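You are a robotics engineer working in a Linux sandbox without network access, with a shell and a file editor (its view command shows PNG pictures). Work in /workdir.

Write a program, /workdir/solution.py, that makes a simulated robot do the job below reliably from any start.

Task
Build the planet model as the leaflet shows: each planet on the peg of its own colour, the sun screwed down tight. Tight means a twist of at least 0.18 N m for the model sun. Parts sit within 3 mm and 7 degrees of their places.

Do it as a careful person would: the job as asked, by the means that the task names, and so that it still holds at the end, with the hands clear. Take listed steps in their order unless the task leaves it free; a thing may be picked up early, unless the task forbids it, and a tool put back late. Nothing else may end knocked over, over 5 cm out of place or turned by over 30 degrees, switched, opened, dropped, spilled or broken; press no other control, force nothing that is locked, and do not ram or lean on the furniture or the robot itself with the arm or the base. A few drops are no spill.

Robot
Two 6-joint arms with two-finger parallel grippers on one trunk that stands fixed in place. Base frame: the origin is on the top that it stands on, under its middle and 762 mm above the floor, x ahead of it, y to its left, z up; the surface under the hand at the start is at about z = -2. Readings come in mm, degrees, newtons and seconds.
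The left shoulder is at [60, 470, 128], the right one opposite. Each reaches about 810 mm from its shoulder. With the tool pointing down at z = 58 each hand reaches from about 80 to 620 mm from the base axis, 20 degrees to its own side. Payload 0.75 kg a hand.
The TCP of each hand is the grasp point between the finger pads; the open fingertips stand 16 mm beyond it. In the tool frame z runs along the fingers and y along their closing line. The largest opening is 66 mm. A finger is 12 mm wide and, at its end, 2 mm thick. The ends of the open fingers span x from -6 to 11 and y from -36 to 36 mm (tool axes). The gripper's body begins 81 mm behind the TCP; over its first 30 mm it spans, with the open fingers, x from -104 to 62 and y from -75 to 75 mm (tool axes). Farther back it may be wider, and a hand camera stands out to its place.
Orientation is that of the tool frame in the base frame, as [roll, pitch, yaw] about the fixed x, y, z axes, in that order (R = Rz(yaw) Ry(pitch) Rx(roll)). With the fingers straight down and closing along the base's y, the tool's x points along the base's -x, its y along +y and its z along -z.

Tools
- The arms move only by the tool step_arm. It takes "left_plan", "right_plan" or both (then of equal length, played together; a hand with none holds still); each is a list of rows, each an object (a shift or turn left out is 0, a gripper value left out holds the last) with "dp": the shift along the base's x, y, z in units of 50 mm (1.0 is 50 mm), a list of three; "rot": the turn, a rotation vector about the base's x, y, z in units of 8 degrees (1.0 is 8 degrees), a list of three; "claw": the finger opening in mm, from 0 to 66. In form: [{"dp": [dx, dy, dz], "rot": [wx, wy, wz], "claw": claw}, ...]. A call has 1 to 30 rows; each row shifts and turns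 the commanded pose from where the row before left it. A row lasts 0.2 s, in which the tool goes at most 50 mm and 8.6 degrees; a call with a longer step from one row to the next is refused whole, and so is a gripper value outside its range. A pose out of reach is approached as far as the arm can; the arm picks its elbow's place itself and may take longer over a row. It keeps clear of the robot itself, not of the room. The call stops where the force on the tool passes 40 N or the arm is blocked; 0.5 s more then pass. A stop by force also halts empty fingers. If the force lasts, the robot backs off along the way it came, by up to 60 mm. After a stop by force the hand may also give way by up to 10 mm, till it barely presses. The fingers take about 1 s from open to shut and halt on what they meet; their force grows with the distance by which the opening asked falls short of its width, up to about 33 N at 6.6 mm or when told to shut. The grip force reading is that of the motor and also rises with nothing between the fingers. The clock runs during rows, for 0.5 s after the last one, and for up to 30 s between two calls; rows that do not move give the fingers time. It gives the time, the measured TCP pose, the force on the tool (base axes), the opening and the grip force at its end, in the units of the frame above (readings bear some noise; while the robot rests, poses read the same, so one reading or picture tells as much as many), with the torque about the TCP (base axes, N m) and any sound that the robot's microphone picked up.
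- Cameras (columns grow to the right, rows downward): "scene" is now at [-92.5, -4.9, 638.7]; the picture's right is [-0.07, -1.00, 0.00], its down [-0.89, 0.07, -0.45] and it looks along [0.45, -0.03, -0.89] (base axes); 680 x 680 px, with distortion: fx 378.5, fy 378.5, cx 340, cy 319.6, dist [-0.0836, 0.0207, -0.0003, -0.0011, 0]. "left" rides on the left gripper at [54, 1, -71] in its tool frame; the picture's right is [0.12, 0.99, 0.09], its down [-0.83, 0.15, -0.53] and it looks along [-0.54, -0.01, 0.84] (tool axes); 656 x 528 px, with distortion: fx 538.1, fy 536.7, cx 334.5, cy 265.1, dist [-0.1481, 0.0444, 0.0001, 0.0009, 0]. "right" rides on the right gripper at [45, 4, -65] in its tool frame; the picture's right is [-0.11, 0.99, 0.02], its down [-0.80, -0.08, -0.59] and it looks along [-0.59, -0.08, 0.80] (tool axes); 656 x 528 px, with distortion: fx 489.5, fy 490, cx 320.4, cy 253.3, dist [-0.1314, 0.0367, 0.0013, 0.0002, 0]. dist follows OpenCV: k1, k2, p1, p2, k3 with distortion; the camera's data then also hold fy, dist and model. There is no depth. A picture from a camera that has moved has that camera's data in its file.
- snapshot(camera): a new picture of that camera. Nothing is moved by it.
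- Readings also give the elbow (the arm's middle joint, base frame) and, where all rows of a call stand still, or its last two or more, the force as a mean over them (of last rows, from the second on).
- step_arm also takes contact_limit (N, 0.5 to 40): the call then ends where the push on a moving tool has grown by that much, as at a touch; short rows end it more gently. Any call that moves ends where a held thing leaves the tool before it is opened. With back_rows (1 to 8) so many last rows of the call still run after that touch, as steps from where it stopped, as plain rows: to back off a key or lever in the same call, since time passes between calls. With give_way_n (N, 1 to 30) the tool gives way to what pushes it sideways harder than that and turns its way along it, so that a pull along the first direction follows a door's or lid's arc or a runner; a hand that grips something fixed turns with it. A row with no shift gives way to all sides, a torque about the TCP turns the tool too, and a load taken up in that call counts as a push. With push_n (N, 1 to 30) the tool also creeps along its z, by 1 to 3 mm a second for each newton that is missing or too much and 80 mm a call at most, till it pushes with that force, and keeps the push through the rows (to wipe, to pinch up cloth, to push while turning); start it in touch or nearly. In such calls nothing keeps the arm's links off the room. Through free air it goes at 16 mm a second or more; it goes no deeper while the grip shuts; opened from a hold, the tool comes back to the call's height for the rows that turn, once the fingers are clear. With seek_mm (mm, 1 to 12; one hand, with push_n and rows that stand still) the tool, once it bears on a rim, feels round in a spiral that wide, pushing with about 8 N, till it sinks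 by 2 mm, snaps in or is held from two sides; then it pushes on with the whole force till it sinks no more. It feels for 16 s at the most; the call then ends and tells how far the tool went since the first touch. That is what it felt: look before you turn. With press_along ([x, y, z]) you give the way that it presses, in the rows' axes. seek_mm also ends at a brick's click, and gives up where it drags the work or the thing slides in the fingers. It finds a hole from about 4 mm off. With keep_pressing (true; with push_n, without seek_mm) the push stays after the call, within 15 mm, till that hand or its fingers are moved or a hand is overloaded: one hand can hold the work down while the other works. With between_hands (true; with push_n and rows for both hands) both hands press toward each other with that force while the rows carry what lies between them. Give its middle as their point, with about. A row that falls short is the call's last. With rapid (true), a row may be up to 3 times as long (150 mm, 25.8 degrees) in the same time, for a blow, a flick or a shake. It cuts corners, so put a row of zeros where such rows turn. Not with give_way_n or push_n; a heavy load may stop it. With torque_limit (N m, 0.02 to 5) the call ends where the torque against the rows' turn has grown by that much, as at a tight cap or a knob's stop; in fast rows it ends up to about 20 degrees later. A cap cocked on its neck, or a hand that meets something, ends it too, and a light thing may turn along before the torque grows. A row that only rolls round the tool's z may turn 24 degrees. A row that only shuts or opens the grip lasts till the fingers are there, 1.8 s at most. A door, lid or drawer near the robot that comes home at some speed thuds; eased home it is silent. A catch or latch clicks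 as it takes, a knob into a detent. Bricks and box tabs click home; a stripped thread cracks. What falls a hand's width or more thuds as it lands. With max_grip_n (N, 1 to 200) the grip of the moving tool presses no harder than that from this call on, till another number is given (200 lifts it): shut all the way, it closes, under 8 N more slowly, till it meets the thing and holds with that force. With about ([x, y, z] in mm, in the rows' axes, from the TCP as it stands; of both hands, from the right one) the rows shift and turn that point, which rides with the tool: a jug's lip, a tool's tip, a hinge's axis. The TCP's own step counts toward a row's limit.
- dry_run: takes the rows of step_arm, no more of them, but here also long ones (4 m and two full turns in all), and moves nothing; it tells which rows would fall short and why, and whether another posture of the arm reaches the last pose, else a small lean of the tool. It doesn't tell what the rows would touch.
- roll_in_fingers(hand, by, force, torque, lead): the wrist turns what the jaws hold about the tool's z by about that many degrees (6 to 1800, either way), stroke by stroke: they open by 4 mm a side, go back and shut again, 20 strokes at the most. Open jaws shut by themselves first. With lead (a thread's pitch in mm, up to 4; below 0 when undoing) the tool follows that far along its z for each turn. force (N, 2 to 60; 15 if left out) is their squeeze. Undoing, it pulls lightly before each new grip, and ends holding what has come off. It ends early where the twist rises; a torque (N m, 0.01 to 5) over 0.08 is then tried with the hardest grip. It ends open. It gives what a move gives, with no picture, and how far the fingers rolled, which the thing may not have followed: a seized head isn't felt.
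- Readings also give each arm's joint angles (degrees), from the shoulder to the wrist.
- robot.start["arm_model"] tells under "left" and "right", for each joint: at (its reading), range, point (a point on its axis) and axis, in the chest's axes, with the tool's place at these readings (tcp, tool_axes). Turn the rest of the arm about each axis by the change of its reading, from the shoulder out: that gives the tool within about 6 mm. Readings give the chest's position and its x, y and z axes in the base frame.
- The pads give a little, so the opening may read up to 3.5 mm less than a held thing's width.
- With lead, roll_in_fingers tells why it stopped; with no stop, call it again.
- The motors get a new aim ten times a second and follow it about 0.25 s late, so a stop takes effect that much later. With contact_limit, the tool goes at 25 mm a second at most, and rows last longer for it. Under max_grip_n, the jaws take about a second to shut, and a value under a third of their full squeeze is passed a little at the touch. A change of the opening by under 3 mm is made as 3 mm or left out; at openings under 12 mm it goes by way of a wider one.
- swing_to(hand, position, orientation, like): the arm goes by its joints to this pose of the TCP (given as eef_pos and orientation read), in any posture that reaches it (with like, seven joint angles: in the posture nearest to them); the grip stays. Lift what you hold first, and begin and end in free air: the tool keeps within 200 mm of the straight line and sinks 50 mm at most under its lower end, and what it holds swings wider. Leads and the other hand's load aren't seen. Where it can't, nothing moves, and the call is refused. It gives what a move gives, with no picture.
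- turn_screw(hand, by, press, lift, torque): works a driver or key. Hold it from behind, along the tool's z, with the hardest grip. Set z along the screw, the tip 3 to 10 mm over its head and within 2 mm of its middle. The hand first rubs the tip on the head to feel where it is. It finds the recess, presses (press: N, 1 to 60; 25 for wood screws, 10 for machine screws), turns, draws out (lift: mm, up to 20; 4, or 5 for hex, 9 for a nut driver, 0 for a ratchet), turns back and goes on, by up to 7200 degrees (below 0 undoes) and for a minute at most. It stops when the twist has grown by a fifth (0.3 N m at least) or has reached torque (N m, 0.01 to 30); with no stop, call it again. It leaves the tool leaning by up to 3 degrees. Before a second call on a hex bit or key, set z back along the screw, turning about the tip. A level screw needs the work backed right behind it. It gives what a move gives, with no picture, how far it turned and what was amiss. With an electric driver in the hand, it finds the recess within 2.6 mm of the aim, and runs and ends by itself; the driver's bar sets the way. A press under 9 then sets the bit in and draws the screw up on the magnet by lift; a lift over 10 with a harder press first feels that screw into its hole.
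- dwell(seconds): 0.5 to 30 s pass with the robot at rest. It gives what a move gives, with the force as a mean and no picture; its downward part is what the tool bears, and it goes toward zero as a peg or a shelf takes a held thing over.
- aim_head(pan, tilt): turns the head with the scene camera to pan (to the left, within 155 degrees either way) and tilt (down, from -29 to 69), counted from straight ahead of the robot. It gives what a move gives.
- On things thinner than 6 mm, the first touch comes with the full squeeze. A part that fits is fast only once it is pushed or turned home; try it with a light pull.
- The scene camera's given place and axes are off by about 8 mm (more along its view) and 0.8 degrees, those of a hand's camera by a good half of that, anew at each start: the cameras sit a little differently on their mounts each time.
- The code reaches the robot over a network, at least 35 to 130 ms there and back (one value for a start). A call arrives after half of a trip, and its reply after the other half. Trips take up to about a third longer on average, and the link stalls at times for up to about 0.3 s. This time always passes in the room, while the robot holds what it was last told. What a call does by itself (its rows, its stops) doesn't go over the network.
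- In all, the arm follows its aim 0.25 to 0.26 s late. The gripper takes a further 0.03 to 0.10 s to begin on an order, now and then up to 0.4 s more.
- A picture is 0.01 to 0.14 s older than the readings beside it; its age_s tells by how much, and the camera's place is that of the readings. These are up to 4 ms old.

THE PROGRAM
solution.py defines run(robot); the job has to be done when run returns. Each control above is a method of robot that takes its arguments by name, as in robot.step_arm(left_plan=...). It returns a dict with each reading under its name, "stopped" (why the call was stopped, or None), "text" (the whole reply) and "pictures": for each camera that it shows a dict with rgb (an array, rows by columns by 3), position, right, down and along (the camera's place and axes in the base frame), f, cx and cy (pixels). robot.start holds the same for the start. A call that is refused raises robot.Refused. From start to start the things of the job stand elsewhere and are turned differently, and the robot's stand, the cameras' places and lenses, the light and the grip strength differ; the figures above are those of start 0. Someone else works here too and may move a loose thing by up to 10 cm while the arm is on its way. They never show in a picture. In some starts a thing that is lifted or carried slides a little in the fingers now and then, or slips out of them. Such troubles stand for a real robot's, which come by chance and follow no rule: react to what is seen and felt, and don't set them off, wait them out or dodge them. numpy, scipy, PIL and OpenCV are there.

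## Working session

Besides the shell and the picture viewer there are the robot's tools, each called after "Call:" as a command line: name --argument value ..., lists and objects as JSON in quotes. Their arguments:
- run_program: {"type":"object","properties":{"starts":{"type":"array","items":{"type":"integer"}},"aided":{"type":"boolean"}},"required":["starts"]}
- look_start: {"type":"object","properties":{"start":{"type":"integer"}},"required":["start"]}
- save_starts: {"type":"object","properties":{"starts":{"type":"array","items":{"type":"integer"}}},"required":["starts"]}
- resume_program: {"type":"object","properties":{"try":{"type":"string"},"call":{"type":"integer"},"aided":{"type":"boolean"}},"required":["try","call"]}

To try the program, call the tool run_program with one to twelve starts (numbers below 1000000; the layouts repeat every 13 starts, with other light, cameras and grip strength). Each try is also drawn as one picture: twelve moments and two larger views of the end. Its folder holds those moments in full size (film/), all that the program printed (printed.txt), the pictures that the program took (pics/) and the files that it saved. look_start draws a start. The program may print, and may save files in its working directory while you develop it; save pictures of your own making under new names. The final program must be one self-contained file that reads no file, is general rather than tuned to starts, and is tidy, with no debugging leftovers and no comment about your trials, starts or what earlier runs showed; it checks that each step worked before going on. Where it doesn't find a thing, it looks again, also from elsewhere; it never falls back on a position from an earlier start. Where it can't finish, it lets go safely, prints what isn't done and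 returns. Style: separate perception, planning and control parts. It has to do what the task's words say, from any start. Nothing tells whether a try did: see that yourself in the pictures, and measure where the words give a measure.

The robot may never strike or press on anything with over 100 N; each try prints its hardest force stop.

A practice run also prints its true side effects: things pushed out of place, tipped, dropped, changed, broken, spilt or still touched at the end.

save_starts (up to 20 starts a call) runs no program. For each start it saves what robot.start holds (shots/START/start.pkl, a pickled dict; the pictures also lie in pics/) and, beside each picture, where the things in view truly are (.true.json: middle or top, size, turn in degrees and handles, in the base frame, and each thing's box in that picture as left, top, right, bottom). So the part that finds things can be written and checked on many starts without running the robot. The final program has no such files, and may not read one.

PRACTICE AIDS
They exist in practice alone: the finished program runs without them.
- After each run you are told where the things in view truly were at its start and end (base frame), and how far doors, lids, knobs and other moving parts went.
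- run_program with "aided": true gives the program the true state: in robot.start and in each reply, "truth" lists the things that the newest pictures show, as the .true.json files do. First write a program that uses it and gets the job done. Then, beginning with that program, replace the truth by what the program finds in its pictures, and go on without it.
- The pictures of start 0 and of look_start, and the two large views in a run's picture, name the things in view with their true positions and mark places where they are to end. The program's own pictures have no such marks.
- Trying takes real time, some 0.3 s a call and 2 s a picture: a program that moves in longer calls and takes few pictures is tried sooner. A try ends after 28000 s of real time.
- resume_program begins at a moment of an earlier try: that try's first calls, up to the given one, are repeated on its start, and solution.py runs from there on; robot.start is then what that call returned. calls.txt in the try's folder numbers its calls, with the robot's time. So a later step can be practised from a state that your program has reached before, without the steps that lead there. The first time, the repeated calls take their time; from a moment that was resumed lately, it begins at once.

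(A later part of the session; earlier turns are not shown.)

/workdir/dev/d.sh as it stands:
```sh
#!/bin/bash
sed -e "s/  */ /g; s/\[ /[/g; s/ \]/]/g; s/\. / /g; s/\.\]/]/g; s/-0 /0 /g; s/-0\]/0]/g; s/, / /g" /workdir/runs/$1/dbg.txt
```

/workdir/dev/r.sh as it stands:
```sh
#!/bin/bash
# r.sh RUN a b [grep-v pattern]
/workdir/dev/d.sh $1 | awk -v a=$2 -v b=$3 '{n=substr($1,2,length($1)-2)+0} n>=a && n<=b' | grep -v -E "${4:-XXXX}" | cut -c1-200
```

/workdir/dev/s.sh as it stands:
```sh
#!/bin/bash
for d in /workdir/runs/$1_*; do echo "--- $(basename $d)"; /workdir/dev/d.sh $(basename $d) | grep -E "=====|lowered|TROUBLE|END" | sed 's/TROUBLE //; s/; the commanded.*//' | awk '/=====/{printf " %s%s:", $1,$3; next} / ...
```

```bash
cd /workdir; ls runs/022_start61 | head -30; dev/s.sh 022; dev/r.sh 022_start61 0 200 | head -220
```

```text
calls.txt
dbg.txt
film
film.png
log.pkl
pics
printed.txt
solution.py
states.pkl
--- 022_start61
 [60]white:L [98]orange:L [132]pink: {[143] stopped in row 10 (left hand): the held thing left the tool}L {[190] the pink is not seen on its seat} {[221] the pink is not as it was} [227]purple:L [259]sun:LL [364]mercury:L [392]venus:L [418]earth:L [444]mars:L [472]jupiter:L [500]saturn:LLLL [559]uranus:L [587]neptune:L [616]ring:L {[652] END 1193.4 real 1898 cpu 206}
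--- 022_start68
 [64]white:L [101]orange:L [136]pink:L [171]purple:L [203]sun:L [291]mercury:LL [331]venus:L [360]earth:L [387]mars:LL [426]jupiter:L [457]saturn:L [488]uranus:LLLLL [561]neptune:LL [593]ring:L {[631] END 1111.3 real 1922 cpu 146}
--- 022_start70
 [60]white:L [95]orange:L [130]pink:L [164]purple:L [216]sun:L [296]mercury:L [321]venus:L [346]earth:L [373]mars:L [402]jupiter:L [432]saturn:LLL [475]uranus:LLLLLLL {[542] the uranus has swung between the fingers}L [564]neptune:L [591]ring:L {[633] END 1096.3 real 1831 cpu 156}
--- 022_start75
 [62]white:L [99]orange:L [135]pink:L [165]purple:L [194]sun:L [296]mercury:L [326]venus:L [353]earth:L [383]mars:L [414]jupiter:LLL [456]saturn:L [486]uranus:LLL [533]neptune:LL [568]ring:L {[605] END 1049.3 real 1806 cpu 135}
--- 022_start76
 [60]white:L [97]orange:L [132]pink:L [166]purple:L [215]sun:LL [322]mercury:L [350]venus: {[354] the venus is not as it was}L [394]earth:L [424]mars:L [452]jupiter:L [479]saturn:L [508]uranus:L [538]neptune:L [565]ring:L {[605] END 1085.6 real 1739 cpu 169}
[19] calib right [0.52 0.51 0.54 0.96 0.63 0.56 1 0.51] [327.8 -44 -1.2] yaw -89.8 tilt [0 0] 0.98 [0.01 0.41 0.29 -3.27 3.58 -1.28 -0.01 -0.03 0.11 0.02]
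[19] tray left [321 213 -1.2] yaw 10.0 tilt [0 0] 245.0 was [314 242 -1.2] yaw 10.0 tilt [0 0]
[19] site [225 -20 -1.2] yaw -135.0 tilt [0 0] 0.38
[21] fit model [-0.2 -0.3 0.2 0.1 0 0] 0.75 307
[21] model [327.5 -44.2 -1] yaw -89.8 tilt [0 -0.1] 9
[24] bring [0.72 -0.1 3.03]
[25] bring [0.72 -0.1 0.03]
[26] gripped 7.8 7.82
[33] fit model [1.3 -4 0.6 0.1 -0.1 -1.9] 0.74 436
[33] model [226.3 -24 -0.7] yaw -136.9 tilt [-0.1 -0.1] 16
[33] found model [226.3 -24 -0.7] yaw -136.9 tilt [-0.1 -0.1] <base [231 -18 36] y-134 t0>
[35] fit spot saturn [262.2 -365.1 28.2 0 0 0] 1.0 100
[35] fit spot venus [290.4 -425.5 23.8 0 0 0] 0.89 100
[35] fit spot uranus [344.1 -402 26.4 0 0 0] 0.88 100
[35] fit spot jupiter [323.7 -353.6 31.2 0 0 0] 0.79 100
[35] fit spot earth [334.6 -288.6 22.8 0 0 0] 0.77 100
[35] fit spot sun [413.9 -445.7 44.6 0 0 0] 0.74 55
[35] fit spot mercury [403.3 -341.2 21.1 0 0 0] 0.73 100
[35] fit spot neptune [390.8 -288.4 25.2 0 0 0] 0.72 100
[35] fit spot mars [249.2 -288.1 21.9 0 0 0] 0.58 100
[35] 
[37] tray right [339 -355 -1.2] yaw 1.0 tilt [0 0] 234.0 was [342 -328 -1.2] yaw 2.0 tilt [0 0]
[39] fit model [-0.5 0.1 0.2 0 0 0.1] 0.72 434
[39] model [225.8 -24 -1] yaw -136.9 tilt [0 0] 15
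[39] found model [225.8 -24 -1] yaw -136.9 tilt [0 0] <base [231 -18 36] y-134 t0>
[56] calib left [0.54 0.74 0.57 0.65 0.57 0.63 0.85 0.4] [237 -16.5 -1.2] yaw -136.3 tilt [0 0] 0.98 [0.01 0.16 -0.04 -0.72 -1.44 1.22 0 0.05 -0.04 0.07]
[58] fit spot white [241.5 200.4 8.1 -0.4 -0.8 98.7] 0.65 354
[58] fit spot orange [291.1 231.5 7.9 1.8 -1 -80.3] 0.74 347
[58] fit spot pink [345.7 265.1 7.5 1.6 -1.2 -79.8] 0.67 329
[58] fit spot purple [408.9 251.4 7.6 1 -0.6 113.4] 0.65 322
[58] 
[58] fit spot ring [413.8 149.9 8.5 0.1 -0.2 0] 0.96 112
[58] 
[60] tray left [320 218 -1.2] yaw 9.0 tilt [0 0] 242.0 was [321 213 -1.2] yaw 10.0 tilt [0 0]
[60] ===== white t 110.0 real 129 cpu 21
[60] plan left 3.4 0.0 h-171p-1 h-47p-0
[62] fit loose white [0.2 -0.8 0.4 -0.6 0.7 0] 0.81 285
[62] tray 38 1.0 [0 0 0]
[64] fit loose white [0.3 -0.4 0.6 0.4 -0.2 -0.2] 0.85 265
[64] tray 25 0.99 [0 0 0]
[66] bring [0.24 -0.19 -0.37]
[67] bring [-0.11 -0.06 0.7]
[68] gripped 22.3 23.47
[70] fit held white [-0.4 -0.2 -0.6 -0.5 0.7 0.2] 0.8 136 1
[70] deliver 0.2 0.0 h-47p-1
[72] fit held white [-0.2 0.2 0 1.2 1 0.2] 0.76 136 2
[72] fit model [0.2 0.5 0 -0.2 0 0] 0.78 281
[72] model [226.1 -23.5 -1.2] yaw -136.9 tilt [0 0.2] 8
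[74] fit held white [-0.1 0.1 0.1 0 0.2 -0.1] 0.81 136 2
[74] fit model [-0.5 -0.1 0 0.2 0 0] 0.79 217
[74] model [225.5 -23.6 -1.2] yaw -136.9 tilt [0 0] 8
[75] bring [-1.4 -0.46 -3.41]
[76] bring [-0.51 -0.97 3.03]
[77] bring [-1.09 1.14 -3.39]
[78] bring [-0.71 0.92 -0.56]
[79] bring [0.4 -0.47 1.44]
[79] hover [-0.02 -0.61 60.17] aim [0 0 0]
[80] lower 0.5 press 0.0 -0.63
[81] lower -1.5 press 0.0 0.95
[82] lower -4.4 press 0.0 0.99
[83] lower 47.1 press 0.0 0.68
[84] lower 42.2 press 0.0 1.48
[85] lower 35.9 press 0.0 0.28
[86] lower 30.0 press 0.0 1.04
[87] lower 24.3 press 0.0 1.29
[88] lower 19.0 press 0.0 1.6
[89] lower 12.9 press 0.0 1.59
[90] lower 9.3 press 2.4 2.42
[91] lower 2.1 press 0.0 1.02
[92] lower 0.1 press 2.0 9.82
[92] lowered [0.3 0.2 0.05] of 61.6 True
[93] fit held white [-0.1 0.1 0.2 0.6 0.7 0] 0.66 133 2
[93] checked [0.31 0.04 0.2] 1.37
[98] fit model [0.5 0.2 -0.1 0 0.1 0] 0.69 229
[98] model [226.1 -23.4 -1.3] yaw -136.8 tilt [0 -0.1] 11
[98] fit on seat white [-0.1 0 0.2 -0.4 -0.7 -0.2] 0.78 291
[98] RESULT white [0 -0.1 0.2] yaw -0.2 tilt [0.2 -0.8] <white [228 -21 29] y-137 t0> <base [231 -18 36] y-134 t0>
[98] ===== orange t 170.7 real 212 cpu 24
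[98] plan left 3.0 0.0 h9p2 h-137p-0
[100] fit loose orange [-0.6 -0.8 0.7 -0.1 1.2 0] 0.79 254
[100] tray 40 0.98 [0 0 0]
[102] fit loose orange [-0.4 -0.1 -0.4 -0.3 0.4 -0.1] 0.8 327
[102] tray 15 1.0 [0 0 0]
[104] bring [0.64 0.23 0.18]
[105] bring [-0.11 0.4 0.43]
[106] gripped 22.3 23.47
[108] fit held orange [0.2 0.2 -0.6 0.3 0.4 0.4] 0.72 216 2
[108] deliver 0.2 0.0 h-137p-0
[110] fit held orange [-0.1 -0.1 -0.1 -0.3 0.3 0] 0.69 217 2
[110] fit model [0.4 -0.6 0.2 -0.2 0 0] 0.77 392
[110] model [226.5 -24 -1.1] yaw -136.9 tilt [0 0.2] 7
[112] fit held orange [0 0 0 -0.1 0.1 0] 0.67 218 2
[112] fit model [-0.2 0.3 0 0.1 -0.2 0] 0.72 332
[112] model [226.3 -23.8 -1.1] yaw -136.9 tilt [-0.1 0.1] 8
[113] bring [-0.14 1.13 -1.84]
[114] bring [0.52 -1.03 1.28]
[115] bring [0.12 0.39 -0.45]
[115] hover [-0.21 0.36 50.32] aim [0 0 0]
[116] lower -1.4 press 0.0 -0.4
[117] lower -4.2 press 0.0 0.41
[118] lower 36.5 press 0.0 0.45
[119] lower 31.7 press 0.0 2.04
[120] lower 26.5 press 0.0 1.25
[121] lower 21.1 press 0.0 2.01
[122] lower 16.1 press 0.0 1.92
[123] lower 9.8 press 0.0 1.25
[124] lower 4.5 press 0.0 2.09
[125] lower -0.5 press 0.0 2.13
[126] lower -0.7 press 1.7 6.73
[126] lowered [0.08 0.72 -0.7] of 49.87 True
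[127] fit held orange [0.1 0 0.2 0 0.2 -0.1] 0.64 218 2
[127] checked [0.08 0.72 -0.7] 0.58
[132] fit model [0.1 -0.3 -0.2 0 0.2 0] 0.68 371
[132] model [226.4 -24.1 -1.3] yaw -136.9 tilt [0.1 0.2] 9
[132] fit on seat orange [-0.1 0.3 0.1 -0.7 0.3 -0.3] 0.78 296
[132] RESULT orange [0.3 -0.1 0.1] yaw -0.3 tilt [0.4 -0.7] <orange [226 -12 40] y133 t0> <base [231 -18 36] y-134 t0>
[132] ===== pink t 221.1 real 289 cpu 27
[132] plan left 2.2 0.0 h-35p1 h-47p0
[134] fit loose pink [-1.3 -0.4 0.5 -0.3 1.2 -0.2] 0.81 251
[134] tray 31 0.98 [0 0 0]
[136] fit loose pink [-0.3 0.1 0.1 0.3 0.2 0.3] 0.81 252
[136] tray 28 0.99 [0 0.71 0]
[138] bring [0.29 0 0.27]
[139] bring [-0.09 0.21 -0.57]
[140] gripped 22.3 23.47
[142] tray 26 0.99 [0 0 0]
[142] fit held pink [0.3 -0.1 0.2 -0.3 -0.2 0] 0.78 214 2
[142] deliver 0.1 0.0 h-47p-0
[143] ROBOT step_arm ['stopped in row 10 (left hand): the held thing left the tool; the commanded pose is now the measured one']
[143] TROUBLE stopped in row 10 (left hand): the held thing left the tool; the commanded pose is now the measured one
[148] fit model [0.1 0.4 0.1 -0.1 0 0] 0.67 910
[148] model [226.4 -23.7 -1.1] yaw -136.9 tilt [0 0.1] 11
[148] found model [226.4 -23.7 -1.1] yaw -136.9 tilt [0 0.1] <base [231 -18 36] y-134 t0>
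[150]
[152] fit spot pink [353.9 55 7.7 30.4 -28.8 -93] 0.58 339
[152] 
[152] found pink [353.9 55 7.7] yaw -97.3 tilt [-34.7 1.3] <pink [358 56 8] y-96 t138>
[152] plan right 3.0 0.0 h31p30 h43p-0
[155] fit loose pink [-1.6 -0.6 2.3 -0.4 -4.1 -0.4] 0.57 174
[157] fit loose pink [1.3 0.4 -1.6 -1 -0.5 0] 0.54 124
[159] bring [-0.87 0.3 0.15]
[160] bring [-0.48 0.3 0.49]
[161] gripped 23.9 23.47
[163] fit held pink [1 0.9 -0.5 1.6 1.5 -2.5] 0.54 92 10
[163] deliver 0.3 0.0 h47p1
[165] fit held pink [-0.3 -0.3 0.5 -1.7 0.8 -0.7] 0.56 91 10
[165] fit model [-1 0.6 -0.5 0.3 0.1 0.2] 0.58 375
[165] model [225.5 -23.1 -1.7] yaw -136.6 tilt [0.1 -0.3] None
[167] fit held pink [0.1 -0.5 0.3 -1.8 -0.6 -1] 0.58 92 10
[167] fit model [-0.5 -0.1 1 -0.4 -0.2 0] 0.73 444
[167] model [225 -23.2 -0.8] yaw -136.7 tilt [0 0.1] None
[168] bring [-1.7 -1.55 -3.36]
[169] bring [-1.13 -0.16 -1.08]
[170] bring [-1.43 -0.76 -1.55]
[171] bring [-0.59 1.41 0.89]
[172] bring [-1.24 -0.71 -1.68]
[172] hover [-0.75 1.22 39.82] aim [0 0 0]
[173] lower -3.8 press 0.0 0.65
[174] lower 27.6 press 0.0 -0.09
[175] lower 23.6 press 2.1 7.52
[175] lowered [-1.12 0.56 23.57] of 38.14 True
[177] lower 15.4 press 0.7 7.11
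[178] lower 12.1 press 2.8 9.45
[178] wiggled [0.15 0.14 12.08] 2.8
[180] lower 9.9 press 5.7 6.8
[180] wiggled [0.48 0.13 9.9] 5.68
[181] fit held pink [0.4 0.2 -0.1 2.4 -2.5 -0.9] 0.54 92 10
[181] checked [0.48 0.13 9.9] 1.36
[186] fit model [0.7 -0.7 0.5 0 0.1 0.1] 0.74 531
[186] model [225.7 -23.9 -0.3] yaw -136.6 tilt [0 0.1] None
[186] fit on seat pink [-0.3 -0.4 1.2 -2.1 1.4 1.4] 0.44 116
[188] fit model [0 0.5 0 0.1 0.1 -0.3] 0.68 659
[188] model [225.7 -23.4 -0.2] yaw -136.9 tilt [0.1 -0.1] 7
[188] fit on seat pink [-0.1 -0.1 0.1 0.1 -1.3 0.6] 0.44 286
[190] fit model [0.1 -0.2 -0.9 0.1 -0.2 -0.1] 0.75 769
[190] model [225.8 -23.7 -1.2] yaw -137.0 tilt [-0.1 -0.1] 8
[190] fit on seat pink [-0.2 0.2 0 1 0.5 0.3] 0.43 299
[190] TROUBLE the pink is not seen on its seat
[194] fit model [0.1 0 0.6 0 0.1 0.1] 0.6 842
[194] model [225.9 -23.7 -0.6] yaw -136.9 tilt [0.1 0] 7
[194] found model [225.9 -23.7 -0.6] yaw -136.9 tilt [0.1 0] <base [231 -18 36] y-134 t0>
[196] fit model [-0.2 0.4 0.5 0.1 0 0] 0.62 783
[196] model [225.7 -23.3 -0.1] yaw -136.9 tilt [0.1 -0.1] 7
[196] fit on seat pink [-0.2 -0.1 0.1 -0.1 -1.4 0.5] 0.42 287
[198] fit model [0 -0.4 -0.8 0 -0.2 -0.1] 0.67 915
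[198] model [225.7 -23.6 -0.9] yaw -137.0 tilt [-0.1 -0.1] 8
[198] fit on seat pink [-0.2 0.1 -0.1 0.7 0.4 0.4] 0.44 299
```

```bash
cd /workdir; cat dev/src/f_job.py
```

```text
class Crew:
    """The two hands; only one of them at a time leaves its own side of the bench."""

    def __init__(self, robot, bench):
        self.robot, self.bench = robot, bench
        self.hands = self.left, self.right = Hand(robot, 'left'), Hand(robot, 'right')
        self.out = list(self.hands)

    @property
    def holder(self):
        return next((hand for hand in self.hands if hand.part), None)

    @property
    def free(self):
        """The empty hands, first the one that is out."""
        return sorted((hand for hand in self.hands if not hand.part), key=lambda hand: hand not in self.out)

    def park(self, but=None):
        for hand in [hand for hand in self.out if hand is not but]:
            tool = pose([280, 0.96 * hand.chain.shoulder[1], 230], tool_rot(0))
            hand.follow(route(hand, hand.joints_for(tool), self.bench))
            self.out.remove(hand)

    def go(self, hand, tool, claw=None):
        self.park(but=hand)
        self.out = [hand]
        hand.follow(route(hand, hand.joints_for(tool), self.bench), claw)

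    def view_of(self, hand, target, heading=0, pitch=-12, roll=0, distance=320):
        """A hand's picture of the target, or None if it can't get there."""
        tool = aimed_at(hand, target, heading, pitch, roll, distance, self.bench)
        if tool is None:
            return None
        q = lifted_clear(hand, hand.joints_for(tool), self.bench.solids(), self.bench.table + 100, 25)
        self.go(hand, hand.calibration.tool(q), None if hand.part else 66)
        return hand.look()

    def overviews(self):
        """Pictures from the head, turned further and further round, with both hands out of the way."""
        self.park()
        yield View(self.robot.snapshot(camera='scene')['pictures']['scene'])
        for pan, tilt in ((0, 55), (-25, 60), (25, 60)):
            self.robot.aim_head(pan=pan, tilt=tilt)
            yield View(self.robot.snapshot(camera='scene')['pictures']['scene'])


class Scout:
    """Moves the cameras to find things."""

    # Heading, pitch, roll and distance of the views that calibrate a hand.
    STAR_VIEWS = ((0, 5, 0, 300), (-65, 0, 0, 240), (-30, -15, 0, 230), (0, 0, 20, 250),
                  (65, 0, 0, 240), (30, -15, 0, 230), (0, 0, -20, 250), (0, 20, 0, 300))

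    def __init__(self, crew):
        self.crew, self.bench = crew, crew.bench

    def get_bearings(self):
        """Finds the base and the trays roughly."""
        guesses = {'left': Tray(pose([320, 200, 0]), 248, 34), 'right': Tray(pose([320, -360, 0]), 234, 95)}
        for view in self.crew.overviews():
            trays = {side: spot_tray([view], guess, 140, 36, 21) for side, guess in guesses.items()}
            base = spot_base(view, self.bench.table)
            if base is not None and all(trays.values()):
                self.bench.base, self.bench.trays = pose(base, rot_z(-np.pi / 2)), trays
                return
        raise Trouble('the base and the two trays are not all in sight')

    def _glance_at_base(self):
        for view in self.crew.overviews():
            base = spot_base(view, self.bench.table)
            if base is not None:
                self.bench.base = pose(base, self.bench.base[:3, :3])
                return
        raise Trouble('the base is not in sight')

    def calibrate(self, hand, scale_spread):
        """Calibrates a hand on the base's stars and gives the views that it took."""
        bench, sightings, views, blind = self.bench, [], [], 0
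        for manner in self.STAR_VIEWS * 4:
            view = self.crew.view_of(hand, bench.base[:3, 3] + 10 * UP, *manner)
            found = view and locate_by_stars(view, bench.kit, bench.base, (50, 1))
            blind = 0 if found else blind + 1
            if not found:
                if blind % 3 == 0:
                    self._glance_at_base()
                continue
            if np.linalg.norm((found[0] - bench.base)[:2, 3]) > 30:
                sightings, views = [], []
            bench.base = levelled(found[0])
            sightings.append((hand.q, inverse(view.camera) @ found[0]))
            views.append(view)
            if len(sightings) < len(self.STAR_VIEWS):
                continue
            calibration, base, factor, misses = fit_calibration(hand.calibration, sightings, scale_spread)
            dbg('calib', hand.side, misses, show(base), factor * bench.kit.scale, np.degrees(calibration.values[:10]))
            if misses.max() < 1.1:
                hand.calibration, bench.base, bench.kit = calibration, base, Kit(factor * bench.kit.scale)
                for view, (q, _) in zip(views, sightings):
                    view.camera = calibration.camera(q)
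                return views
            worst = 0 if misses.argmax() < 3 else misses.argmax()
            del sightings[worst], views[worst]
        raise Trouble(f'the {hand.side} hand could not be calibrated')

    def measure_tray(self, side, views):
        guess = self.bench.trays[side]
        guess.place[2, 3] = self.bench.table
        self.bench.trays[side] = spot_tray(views, guess, 45, 4, 21) or guess
        dbg('tray', side, show(self.bench.trays[side].place), self.bench.trays[side].length, 'was', show(guess.place))

    def find_model(self):
        """Finds the model anew, first where it was and then round about."""
        bench = self.bench
        for hand in self.crew.free:
            for aside, heading in zip([0, 0, 0, *90 * round_about(4)], itertools.cycle((0, 50, -50))):
                view = self.crew.view_of(hand, bench.base[:3, 3] + [aside.real, aside.imag, 0], heading, -12, 0, 300)
                if view and bench.find_model(view):
                    dbg('found model', show(bench.base), truth('base'))
                    return
            if not bench.mounted:
                self._glance_at_base()
        raise Trouble('the model cannot be made out')

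    def _spot(self, view, kind, decoys=()):
        parts = [part for part in self.bench.kit.parts.values()
                 if part.kind == kind and part.name not in self.bench.mounted]
        found = SPOTTERS[kind](view, parts, self.bench.table, self.bench.solids() + list(decoys))
        dbg(*[note('spot ' + n, view, self.bench.kit.parts[n].shape, f, pose()) or '' for n, f in found.items()])
        return {name: fit for name, fit in found.items() if fit.pose[0, 3] < FAR_EDGE}

    def survey(self, hand, kinds):
        """Finds the tray on a hand's side and the parts of these kinds in it."""
        bench, views, seen = self.bench, [], []
        place = bench.trays[hand.side].place
        away = place[:3, 3] - hand.chain.shoulder
        heading = np.degrees(yaw_of(place) - np.arctan2(away[1], away[0]))
        wanted = {part.name for part in bench.kit.parts.values() if part.kind in kinds}
        for offset in ((20, 30, 15), (20, -30, 15), (-40, 0, 15), (70, 0, 15)):
            view = self.crew.view_of(hand, carry(place, offset), heading)
            if view is None:
                continue
            views.append(view)
            for kind in {bench.kit.parts[name].kind for name in wanted}:
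                seen += self._spot(view, kind).items()
            wanted -= {name for name, fit in seen if fit.support > 0.5}
            if len(views) > 1 and not wanted:
                break
        self.measure_tray(hand.side, views)
        for name, fit in sorted(seen, key=lambda item: -item[1].support):
            if bench.trays[hand.side].holds(fit.pose[:3, 3]):
                bench.loose.setdefault(name, fit.pose)

    def search(self, part, near):
        """Looks for a part: on its seat if it was last seen there, then further and further from that place."""
        bench = self.bench
        if np.linalg.norm((near - bench.seat_of(part)[:3, 3])[:2]) < 30 and self.look_at_seat(part):
            return
        near = np.array([min(near[0], FAR_EDGE - 50), near[1], bench.table + 15])
        spots = sorted(grid((30, FAR_EDGE - 50, 4), (-500, 340, 8), (near[2], near[2], 1)),
                       key=lambda spot: np.linalg.norm(spot - near))
        decoys = []
        for spot, heading in zip([near] * 3 + spots, itertools.cycle((0, 55, -55))):
            hand = self.crew.left if spot[1] > (80 if part.kind == 'globe' else -100) else self.crew.right
            view = self.crew.view_of(hand, spot, heading)
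            found = self._spot(view, part.kind, decoys) if view else {}
            fit = found.pop(part.name, None)
            bench.loose.update({name: other.pose for name, other in found.items() if other.support > 0.55})
            if fit and part.kind == 'globe':
                decoys += placed(part.shape[:1], fit.pose)
                fit = self._examine(hand, part, fit.pose[:3, 3])
            if fit:
                bench.loose[part.name] = fit.pose
                dbg('found', part.name, show(fit.pose), truth(part.name))
                return
        raise Trouble(f'the {part.name} is nowhere to be seen')

    def look_at_seat(self, part):
        """Whether a part is seen on its seat or on the way down to it."""
        for heading in (-40, 40):
            view = self.crew.view_of(self.crew.free[0], self.bench.seat_of(part)[:3, 3], heading, 5, 0, 230)
            if view and self.bench.track_model(view, [], 8) and self.bench.find_on_seat(view, part):
                return True
        return False

    def _examine(self, hand, part, centre):
        """The fit of a globe from near views, or None if there is no such globe."""
        sightings = []
        for heading, pitch in ((-60, -5), (60, -5), (0, -25), (0, 15)):
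            view = self.crew.view_of(hand, centre, heading, pitch, 0, 200)
            fit = view and self._spot(view, 'globe').get(part.name)
            if fit and np.linalg.norm(fit.pose[:3, 3] - centre) < 40:
                sightings.append((view, fit.pose[:3, 3]))
            if len(sightings) == 2:
                break
        if not sightings:
            return None
        fit = lie_of(part, sightings, self.bench.solids())
        note('lie ' + part.name, sightings[-1][0], part.shape, fit, pose(), tilt_of(fit.pose))
        return fit if fit.holds(0.58) else None

    def strays(self):
        """The mounted planets and ring that are not seen on their seats."""
        bench = self.bench
        self.find_model()
        fits = {name: [] for name in bench.mounted if bench.kit.parts[name].carrier != 'base'}
        for heading in (-55, 55):
            view = self.crew.view_of(self.crew.free[0], bench.base[:3, 3] + 60 * UP, heading, -5, 0, 290)
            if view and bench.track_model(view, [], 10):
                for name in fits:
                    fits[name].append(bench.fit_on_seat(view, bench.kit.parts[name]))
        return [name for name, seen in fits.items()
                if any(fit.count > 60 for fit in seen) and not any(fit.holds(0.4) for fit in seen)]


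class Fitter:
    """Takes parts and puts them in their places."""

    STROKE = 160.0          # how far the last joint turns to either side, in degrees
    TIGHT = 0.3             # N m; 0.18 at least is asked for

    def __init__(self, crew, scout):
        self.crew, self.scout, self.bench = crew, scout, crew.bench

    def _close_on(self, hand, part, grip):
        """Comes down to a grip from above and shuts the fingers on the part."""
        pads = np.array([3.0, 0, 10])
        hand.slide(raised(grip, 20), raised(grip, 8), step=12)
        for height in (3, 0):
            hand.bring(pads, carry(grip, pads) + height * UP)
        self._shut(hand, part)

    @staticmethod
    def _shut(hand, part):
        hand.set_fingers(0)
        dbg('gripped', hand.opening, part.width)
        if not 0.8 * part.width - 2.5 < hand.opening < part.width + 0.8:
            hand.set_fingers(opening_for(part))
            raise Trouble(f'the fingers did not get hold of the {part.name}')

    def _let_go(self, hand, rise):
        """Eases off, opens the fingers and rises clear of the part."""
        part = hand.part
        self.bench.loose[part.name] = hand.tool @ hand.held
        if hand.pressing > 1:
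            hand.nudge((hand.pressing - 1) * UP)
        hand.part = None
        hand.set_fingers(part.width + 9)
        hand.slide(raised(hand.tool, rise), step=10)

    def move_base(self):
        """Sets the base down where both hands can work on it."""
        bench, hand, part = self.bench, self.crew.right, self.bench.kit.parts['base']
        site = building_site(self.crew.hands, bench)
        transfer = plan_transfer(hand, part, [Goal(site, True)], bench)
        dbg('site', show(site), transfer.cost)
        if transfer.hand is None:
            raise Trouble('the base is out of reach')
        held = inverse(transfer.grip) @ bench.base
        self.crew.go(hand, stand_off(hand, raised(transfer.grip, 35), 30, bench), 30)
        if not bench.track_model(hand.look(), [], 7):
            raise Trouble('the base is not where it was')
        hand.slide(raised(bench.base @ inverse(held), 45))
        self._close_on(hand, part, bench.base @ inverse(held))
        hand.slide(raised(hand.tool, 20), step=5, free=False)
        hand.slide(raised(transfer.release, 20), step=12, free=False)
        hand.slide(transfer.release, step=5, free=False)
        bench.base = site
        hand.set_fingers(30)
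        hand.slide(raised(transfer.release, 60))
        self.scout.find_model()
        miss = twist_between(site, bench.base)
        if np.linalg.norm(miss[:2]) > 12 or abs(miss[5]) > 0.2 or tilt_of(bench.base) > 2.5:
            raise Trouble('the base did not come to rest where it should')

    def _goals(self, hand, part):
        return [Goal(self.bench.seat_of(part), True)] + resting_places(hand, part, self.bench)

    def take(self, part):
        """Picks up a loose part and gives the hand that holds it."""
        bench = self.bench
        transfer = min((plan_transfer(hand, part, self._goals(hand, part), bench)
                        for hand in self.crew.hands), key=lambda transfer: transfer.cost)
        if transfer.cost > 90:
            raise Trouble(f'there is no way to get at the {part.name}')
        hand, held = transfer.hand, inverse(transfer.grip) @ bench.loose[part.name]
        dbg('plan', hand.side, round(transfer.cost, 1), transfer.goal.penalty, manner(transfer.grip), manner(transfer.release))
        bench.mishaps.append(transfer.grip)
        self.crew.go(hand, stand_off(hand, transfer.grip, 85, bench), opening_for(part))
        self._track(hand, part, 18)
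        hand.slide(stand_off(hand, bench.loose[part.name] @ inverse(held), 30 + part.foot / 2, bench))
        rim_before = self._track(hand, part, 5)
        self._close_on(hand, part, bench.loose[part.name] @ inverse(held))
        grip = hand.tool
        self._lift(hand, part)
        view = hand.look()
        if rim_before > 0.7 and bench.track_tray(view, hand.side, hand.load, 5) < 0.4:
            hand.slide(raised(grip, 2), step=5, free=False)
            self._let_go(hand, 30)
            raise Trouble(f'the tray came along with the {part.name}')
        bench.mishaps.pop()
        self._check_grip(hand, view)
        return hand

    def _track(self, hand, part, reach):
        """Corrects the poses of a loose part and of the tray, and gives how well the tray's rim shows."""
        view = hand.look()
        if not self.bench.track_loose(view, part, reach):
            raise Trouble(f'the {part.name} is not as it was')
        return self.bench.track_tray(view, hand.side, [], reach)

    def _lift(self, hand, part):
        """Lifts the part that the fingers have shut on, and off its peg if it sits on that."""
        off_seat = self.bench.off_seat(part)[:3, 3]
        threaded = np.linalg.norm(off_seat[:2]) < 6
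        held = inverse(hand.tool) @ self.bench.loose.pop(part.name)
        hand.part, hand.held = part, pose(held[:3, 3] * [1, 0, 1], held[:3, :3])
        hand.slide(raised(hand.tool, max(30, threaded * (part.travel - off_seat[2] + 8))), step=8, free=not threaded)

    @staticmethod
    def _check_grip(hand, view):
        fit = fit_in_fingers(view, hand.part, hand.held)
        if hand.opening < hand.part.width / 2 or not fit.holds(0.45):
            raise Trouble(f'the {hand.part.name} cannot be made out between the fingers')
        hand.held = inverse(hand.tool) @ fit.pose

    def deliver(self, hand):
        """Puts what a hand holds on its seat, or sets it down for a better grip."""
        bench, part = self.bench, hand.part
        options = [(*release_for(hand, part, hand.held, goal, bench), goal) for goal in self._goals(hand, part)]
        cost, release, goal = min(options, key=lambda option: option[0])
        dbg('deliver', round(cost, 1), goal.penalty, manner(release))
        if not np.isfinite(cost):
            raise Trouble(f'the {part.name} cannot be brought to its place as it is held')
        if not goal.final:
            self._set_down(hand, release)
            return
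        bench.mishaps.append(release)
        self._thread(hand, release)
        self._let_go(hand, part.travel + 10)
        hand.slide(stand_off(hand, hand.tool, 25, bench))
        view = hand.look()
        bench.track_model(view, [], 6)
        if not (bench.find_on_seat(view, part) or self.scout.look_at_seat(part)):
            raise Trouble(f'the {part.name} is not seen on its seat')
        dbg('RESULT', part.name, show(bench.off_seat(part)), truth(part.name), truth('base'))

    def lay_aside(self):
        """Sets whatever is held down on the free table."""
        hand = self.crew.holder
        if hand:
            options = [release_for(hand, hand.part, hand.held, goal, self.bench)
                       for goal in resting_places(hand, hand.part, self.bench)]
            self._set_down(hand, min(options, key=lambda option: option[0])[1])

    def _set_down(self, hand, release):
        self.crew.go(hand, raised(release, 30))
        hand.slide(raised(release, 10), step=8)
        hand.lower(8) or hand.lower(10)
        self._let_go(hand, 45)

    def _sight(self, hand, reach):
        """Measures the held part and its seat in one picture; gives the seat, or None if the model doesn't show."""
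        view = hand.look()
        self._check_grip(hand, view)
        if self.bench.track_model(view, hand.load, reach):
            return self.bench.track_seat(view, hand.part, hand.load)
        return None

    def _thread(self, hand, release):
        """Slides the held part onto its carrier as far as it goes."""
        part, aim = hand.part, Aim()
        self.crew.go(hand, vantage(hand, release, self.bench))
        self.bench.level_base()
        seat = self._sight(hand, 8)
        if seat is None:
            raise Trouble('the model is not where it was')
        for _ in range(10):
            spin = 0 if part.kind == 'arm' else yaw_of(inverse(seat) @ release @ hand.held)
            above = seat @ pose(part.travel * UP, rot_z(spin)) @ inverse(hand.held)
            if np.linalg.norm(twist_between(release, above)[3:5]) > np.radians(12):
                raise Trouble(f'the {part.name} has swung between the fingers')
            hand.slide(raised(above, 14), raised(above, 6), step=8)
            seat = next(T for T in (self._sight(hand, 3), seat) if T is not None)
            hover = carry(seat, (part.travel - part.foot) * UP + aim.best())
            hand.bring(hand.mouth, hover + 2.5 * UP)
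            for _ in range(4):
                if hand.bring(hand.mouth, hover) < 0.45:
                    break
            dbg('hover', self._off_seat(hand, seat), 'aim', aim.best())
            tried = self._off_seat(hand, seat)
            if self._sink(hand, seat):
                return
            aim.missed(tried)
            hand.nudge((hand.pressing + part.travel - self._off_seat(hand, seat)[2] + 4) * UP, point=hand.mouth)
        raise Trouble(f'the {part.name} does not go on')

    @staticmethod
    def _off_seat(hand, seat):
        """How far the underside of the held part is from its place."""
        return carry(inverse(seat) @ hand.tool, hand.mouth) + hand.part.foot * UP

    def _sink(self, hand, seat):
        """Lowers the held part, with a wiggle if it sticks on the way; False if it has not found its peg."""
        part = hand.part

        def height():
            return self._off_seat(hand, seat)[2]

        borne = hand.lower(2.5, hand.mouth) or hand.lower(height() - part.thread, hand.mouth)
        dbg('lowered', self._off_seat(hand, seat), 'of', part.travel, borne)
        if not borne or height() > part.travel - 5.5:
            return False
        for _ in range(2):
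            if height() > part.thread + 1.8:
                ring = 2.2 * np.r_[0, round_about(6), 1, 0]
                hand.nudge(*np.diff(np.c_[ring.real, ring.imag, 0 * ring.real], axis=0), point=hand.mouth)
                hand.lower(height() - part.thread, hand.mouth)
                dbg('wiggled', self._off_seat(hand, seat), hand.pressing)
        view = hand.look()
        fit = fit_in_fingers(view, part, hand.held)
        in_sight, _, _ = visible_outline(view, part.shape, hand.tool @ hand.held, self.bench.solids())
        if fit.holds(0.65, 70) and len(in_sight) >= 70:
            hand.held = inverse(hand.tool) @ fit.pose
        dbg('checked', self._off_seat(hand, seat), tilt_of(hand.tool @ hand.held))
        return height() < part.travel - 5 and np.linalg.norm(self._off_seat(hand, seat)[:2]) < 5

    def _sight_ball(self, hand, part):
        view, at = hand.look(), self.bench.loose[part.name]
        start = best_twist(view, part.shape[:1], at, level_shifts(view, at, 14))
        fit = fit_shape(view, part.shape[:1], start, trust(4, 1), first_reach=12.0)
        note('ball', view, part.shape[:1], fit, at, fit.pose[:3, 3] - self.bench.seat_of(part)[:3, 3], truth('sun'), truth('base'))
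        if not fit.holds():
            raise Trouble(f'the {part.name} has left its stud')
        self.bench.loose[part.name] = fit.pose
        return fit.pose[:3, 3]

    def screw(self, part):
        """Screws the sun, which stands on its stud, down tight; a push from above keeps the base from turning."""
        hand, middle = self.crew.free[0], np.array([0.0, 0.0, -2.0])

        def grip(centre):
            away = centre - hand.chain.shoulder
            rot = tool_rot(np.degrees(np.arctan2(away[1], away[0])) + self.STROKE)
            return pose(centre - rot @ middle, rot)

        self.crew.go(hand, raised(grip(self.bench.loose[part.name][:3, 3]), 45), 66)
        centre = self._sight_ball(hand, part)
        self._close_on(hand, part, grip(centre))
        for _ in range(12):
            dbg('before', hand.roll_angle, hand.twist, force(hand), show(hand.tool))
            snug = not hand.roll(self.STROKE - hand.roll_angle, 11.1, torque_limit=0.12, push_n=6)
            dbg('after', hand.roll_angle, hand.twist, force(hand), show(hand.tool))
            tight = snug and self._tighten(hand)
            hand.set_fingers(66)
            dbg('opened', hand.roll_angle, hand.twist, force(hand), show(hand.tool))
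            if tight:
                break
            hand.roll(-self.STROKE - hand.roll_angle)
            centre = np.r_[centre[:2], self._sight_ball(hand, part)[2]]
            hand.slide(raised(grip(centre), 8), grip(centre), step=8)
            hand.bring(middle, centre)
            self._shut(hand, part)
        else:
            raise Trouble('the sun does not come tight')
        self._sight_ball(hand, part)
        hand.slide(raised(hand.tool, 55))

    def _tighten(self, hand):
        """Bears down on the sun and turns it in small steps; False if the wrist's end comes before it is tight."""
        twists = [0.0, 0.0]
        while hand.roll_angle < self.STROKE + 10:
            hand.roll(3, push_n=8)
            twists.append(hand.twist)
            dbg('tighten', hand.roll_angle, hand.twist, force(hand), show(hand.tool))
            if np.mean(twists[-3:]) > self.TIGHT:
                print(f'The sun is tight at {hand.twist:.2f} N m.')
                return True
        return False


class Job:
    """Goes through the leaflet's steps and deals with what goes wrong."""

    TRIES = 9

    def __init__(self, robot):
        self.bench = Bench()
        self.crew = Crew(robot, self.bench)
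        self.scout = Scout(self.crew)
        self.fitter = Fitter(self.crew, self.scout)
        self.last_seen = {}

    def prepare(self):
        """Calibrates both hands into one frame, brings the base near and finds the parts."""
        bench, crew, scout = self.bench, self.crew, self.scout
        scout.get_bearings()
        views = scout.calibrate(crew.right, 0.03)
        bench.table = bench.base[2, 3]
        scout.measure_tray('left', views)
        self._persist(self.fitter.move_base)
        scout.survey(crew.right, ['globe'])
        scout.find_model()
        by_right = levelled(bench.base)
        scout.calibrate(crew.left, 0.004)
        if np.linalg.norm((by_right - bench.base)[:3, 3]) > 20:
            by_left = bench.base
            crew.view_of(crew.right, by_left[:3, 3])
            scout.find_model()
            by_right, bench.base = levelled(bench.base), by_left
        by_right[2, 3] = bench.table
        crew.left.calibration.frame, bench.base = by_right @ inverse(bench.base), by_right
        scout.survey(crew.left, ['arm', 'ring'])

    def _lose(self, name):
        """Forgets where a part is, so that it will be searched for."""
        self.last_seen[name] = self.bench.pose_of(name)[:3, 3]
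        self.bench.loose.pop(name, None)
        self.bench.mounted.pop(name, None)

    def _withdraw(self, hand):
        """Sees whether a hand still holds its part and draws it back from the work."""
        if hand.part:
            hand.set_fingers(0)
            if hand.opening < 4:
                self.last_seen[hand.part.name], hand.part = hand.tool[:3, 3], None
        if not hand.part:
            hand.set_fingers(hand.opening + 8)
        top = retreat(hand, self.bench)
        if top is not None:
            hand.slide(top, free=False)

    def _recover(self, trouble, tries=3):
        """Draws the working hand back and finds the model again."""
        print(f'Trying again: {trouble}.')
        dbg('TROUBLE', trouble)
        try:
            for hand in self.crew.out:
                self._withdraw(hand)
            self.scout.find_model()
        except Trouble as further:
            if tries == 1:
                raise
            self._recover(further, tries - 1)

    def _persist(self, step):
        """Does a step, and anew if it goes wrong."""
        for _ in range(3):
            try:
                return step()
            except Trouble as trouble:
                self._recover(trouble)
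        return step()

    def mount(self, name):
        """Mounts one part; gives up after some tries and then leaves the hands empty."""
        bench, crew, part = self.bench, self.crew, self.bench.kit.parts[name]
        tray = bench.trays['right' if part.kind == 'globe' else 'left']
        for tries in range(self.TRIES):
            try:
                if tries % 3 == 0:
                    self.fitter.lay_aside()
                if not crew.holder and name not in bench.loose:
                    self.scout.search(part, self.last_seen.get(name, tray.place[:3, 3]))
                if not bench.is_on_seat(part):
                    self.fitter.deliver(crew.holder or self.fitter.take(part))
                if bench.is_on_seat(part):
                    self._secure(part)
                    return
            except Trouble as trouble:
                if name in bench.loose:
                    self._lose(name)
                self._recover(trouble)
        self._persist(self.fitter.lay_aside)

    def _secure(self, part):
        if part.thread:
            self.fitter.screw(part)
        self.bench.book(part)
        if part.thread:
            self.scout.find_model()

    def build(self):
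        for _ in range(3):
            for name in self.to_do():
                if self.bench.kit.parts[name].carrier in ('base', *self.bench.mounted):
                    self.mount(name)
                if self.bench.kit.parts[name].carrier == 'base' and name not in self.bench.mounted:
                    return
            strays = self.scout.strays()
            for name in reversed(list(self.bench.mounted)):
                if {name, self.bench.kit.parts[name].carrier} & set(strays):
                    self._lose(name)
            if not self.to_do():
                return

    def to_do(self):
        return [name for name in LEAFLET_ORDER if name not in self.bench.mounted]

    def finish(self):
        self._persist(self.fitter.lay_aside)
        self._persist(self.crew.park)


def run(robot):
    job = Job(robot)
    try:
        job.prepare()
        job.build()
    except Trouble as trouble:
        print(f'Giving up: {trouble}.')
    try:
        job.finish()
    except Trouble as trouble:
        print(f'The hands are not clear: {trouble}.')
    print(f'Not done: {", ".join(job.to_do())}.' if job.to_do() else 'The planet model is built.')
```

```bash
cd /workdir; dev/r.sh 022_start61 198 262 "bring|lower [-0-9]"; dev/r.sh 022_start61 470 660 "bring|lower [-0-9]|tray|fit model|hover" | grep -E "RESULT|TROUBLE|=====|END|on seat"; cat runs/022_start61/printed.txt | tail -20
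```

```text
[198] fit model [0 -0.4 -0.8 0 -0.2 -0.1] 0.67 915
[198] model [225.7 -23.6 -0.9] yaw -137.0 tilt [-0.1 -0.1] 8
[198] fit on seat pink [-0.2 0.1 -0.1 0.7 0.4 0.4] 0.44 299
[201]
[203]
[205]
[207]
[209]
[212]
[214]
[217]
[219] fit spot pink [223.7 -26.8 38.8 -1.6 -0.4 -90.7] 0.51 287
[219] 
[219] found pink [223.7 -26.8 38.8] yaw -91.2 tilt [0.8 1.2] <pink [231 -24 42] y-91 t180>
[219] plan left 5.5 0.0 h-136p1 h-137p-0
[221] fit loose pink [2 2.6 2.8 -0.7 0.7 0] 0.44 256
[221] TROUBLE the pink is not as it was
[225] fit model [0.6 -0.4 0 -0.2 0 0.1] 0.56 871
[225] model [226.3 -24 -1.2] yaw -136.9 tilt [0 0.2] 10
[225] found model [226.3 -24 -1.2] yaw -136.9 tilt [0 0.2] <base [231 -18 36] y-134 t0>
[227] fit model [-0.4 0.6 -0.2 0.1 0 0.1] 0.65 892
[227] model [225.9 -23.5 -1.4] yaw -136.8 tilt [0 0.1] 7
[227] fit on seat pink [0 -0.3 -0.2 0.2 -0.2 0.5] 0.59 292
[227] ===== purple t 445.9 real 596 cpu 102
[227] plan left 7.7 0.0 h-21p29 h-137p30
[229] fit loose purple [-1.3 -0.7 0.1 -0.2 -0.7 -0.2] 0.75 318
[229] tray 39 0.99 [0 0 0]
[231] fit loose purple [-0.3 -0.4 -0.1 -0.5 0.1 -0.3] 0.72 289
[231] tray 19 0.99 [0 0 0]
[235] gripped 22.3 23.47
[237] tray 19 1.0 [0 0 0]
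[237] fit held purple [-0.2 0.1 0.2 -0.3 0.9 0.7] 0.6 248 2
[237] deliver 0.9 0.0 h-137p30
[239] fit held purple [-0.3 -0.3 -2.9 0.3 -0.1 -0.3] 0.68 259 2
[239] fit model [0.6 0.1 -0.9 -0.1 0 0] 0.68 370
[239] model [226.5 -23.4 -2.2] yaw -136.8 tilt [0 0.1] None
[241] fit held purple [0.2 0.2 0.2 -0.3 -0.3 0.3] 0.62 258 2
[241] fit model [0 -0.1 0.5 0 0 0] 0.61 345
[241] model [226.5 -23.5 -1.6] yaw -136.8 tilt [0 0.1] None
[246] hover [0.66 -0.38 27.13] aim [0 0 0]
[253] lowered [-0.41 -0.09 0.05] of 26.4 True
[254] fit held purple [0 0 -0.1 0.1 0.2 0] 0.67 258 2
[254] checked [-0.45 -0.11 0] 0.23
[259] fit model [0.3 0.2 0 0.2 -0.1 -0.1] 0.63 362
[259] model [226.8 -23.3 -1.6] yaw -136.9 tilt [-0.1 -0.1] None
[259] fit on seat purple [0.1 0.3 0.2 0.3 -0.4 0.8] 0.83 219
[259] RESULT purple [0.1 0.3 0.2] yaw 0.8 tilt [-0.4 -0.4] <purple [236 -18 64] y-1 t0> <base [231 -18 36] y-134 t0>
[259] ===== sun t 495.0 real 674 cpu 105
[259] plan right 2.0 0.0 h60p12 h73p12
[262] fit loose sun [-2.1 -1.1 -1.3 0.1 0.3 0] 0.99 124
[262] tray 36 0.97 [0 -2.57 0]
[472] fit on seat mars [0.6 -0.9 0.1 -2.3 3.9 0] 0.67 135
[472] RESULT mars [0.8 0.7 0.1] yaw -0.0 tilt [-2.9 3.5] <mars [225 -83 68] y-34 t0> <base [233 -16 36] y-141 t0>
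[472] ===== jupiter t 892.1 real 1370 cpu 152
[500] fit on seat jupiter [-0.3 0.2 0.6 -0.3 0.2 0] 0.82 113
[500] RESULT jupiter [0.3 0.1 0.6] yaw 0.0 tilt [0.1 -0.4] <jupiter [278 -75 65] y-121 t0> <base [233 -16 36] y-141 t0>
[500] ===== saturn t 934.7 real 1447 cpu 160
[559] fit on seat saturn [-0.1 0.3 0.5 -0.4 -0.1 0] 0.7 191
[559] RESULT saturn [0.3 0 0.5] yaw 0.0 tilt [0.4 -0.2] <saturn [180 57 62] y1 t0> <base [233 -16 36] y-141 t0>
[559] ===== uranus t 1031.1 real 1633 cpu 177
[587] fit on seat uranus [0 0.2 0 0 0 0] 0.94 100
[587] RESULT uranus [-0.1 -0.1 0] yaw -0.0 tilt [0 0] <uranus [307 38 49] y82 t0> <base [233 -16 36] y-141 t0>
[587] ===== neptune t 1076.7 real 1706 cpu 184
[616] fit on seat neptune [-0.7 0.3 -1 0 0 0] 0.9 100
[616] RESULT neptune [0.4 -0.6 -1] yaw -0.0 tilt [0 0] <neptune [151 -76 48] y150 t0> <base [233 -16 36] y-141 t0>
[616] ===== ring t 1121.0 real 1785 cpu 192
[645] fit on seat ring [-0.2 -0.3 1.6 0 -0.5 0] 1.0 203
[645] RESULT ring [-0.1 0.3 1.6] yaw 0.0 tilt [0.3 0.4] <ring [180 56 67] y21 t0> <base [233 -16 36] y-141 t0>
[649] fit on seat mercury [-0.1 -0.1 -0.5 -1.1 -1.3 0] 0.61 120
[649] fit on seat venus [0.2 0 -0.1 3.2 -1.2 0] 0.61 121
[649] fit on seat earth [-0.1 0 -0.6 0 0 0] 0.8 100
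[649] fit on seat mars [0 -0.1 0.3 -0.2 -0.6 0] 0.88 64
[649] fit on seat jupiter [0 -0.2 -0.4 0 0 0] 0.71 100
[649] fit on seat saturn [0.2 -0.3 0.1 0 0 0] 1.0 14
[649] fit on seat uranus [-0.1 -0.2 -0.7 0 0 0] 0.88 100
[649] fit on seat neptune [-0.2 0 -0.4 -0.2 0.1 0] 0.88 110
[649] fit on seat ring [0.1 0.1 0.7 -0.7 0.2 0] 0.93 145
[651] fit on seat mercury [-0.1 0.2 0.2 0.5 0.5 0] 0.6 116
[651] fit on seat venus [0 0.3 0 0 0 0] 0.78 36
[651] fit on seat earth [0.1 -0.2 0 1.3 0 0] 0.64 112
[651] fit on seat mars [0 -0.6 0.5 -0.3 0.5 0] 0.73 131
[651] fit on seat jupiter [0.1 -0.1 0.2 0.9 -0.4 0] 0.69 104
[651] fit on seat saturn [-0.2 0.3 -0.6 0 0 0] 1.0 39
[651] fit on seat uranus [0.2 0 -0.2 0.2 0.3 0] 0.85 112
[651] fit on seat neptune [0.2 -0.5 -2.4 0 0 0] 0.94 100
[651] fit on seat ring [-0.1 -0.1 2 0.2 0.2 0] 0.91 200
[652] END 1193.4 real 1898 cpu 206
Trying again: stopped in row 10 (left hand): the held thing left the tool; the commanded pose is now the measured one.
Trying again: the pink is not seen on its seat.
Trying again: the pink is not as it was.
The sun is tight at 0.36 N m.
The planet model is built.
```

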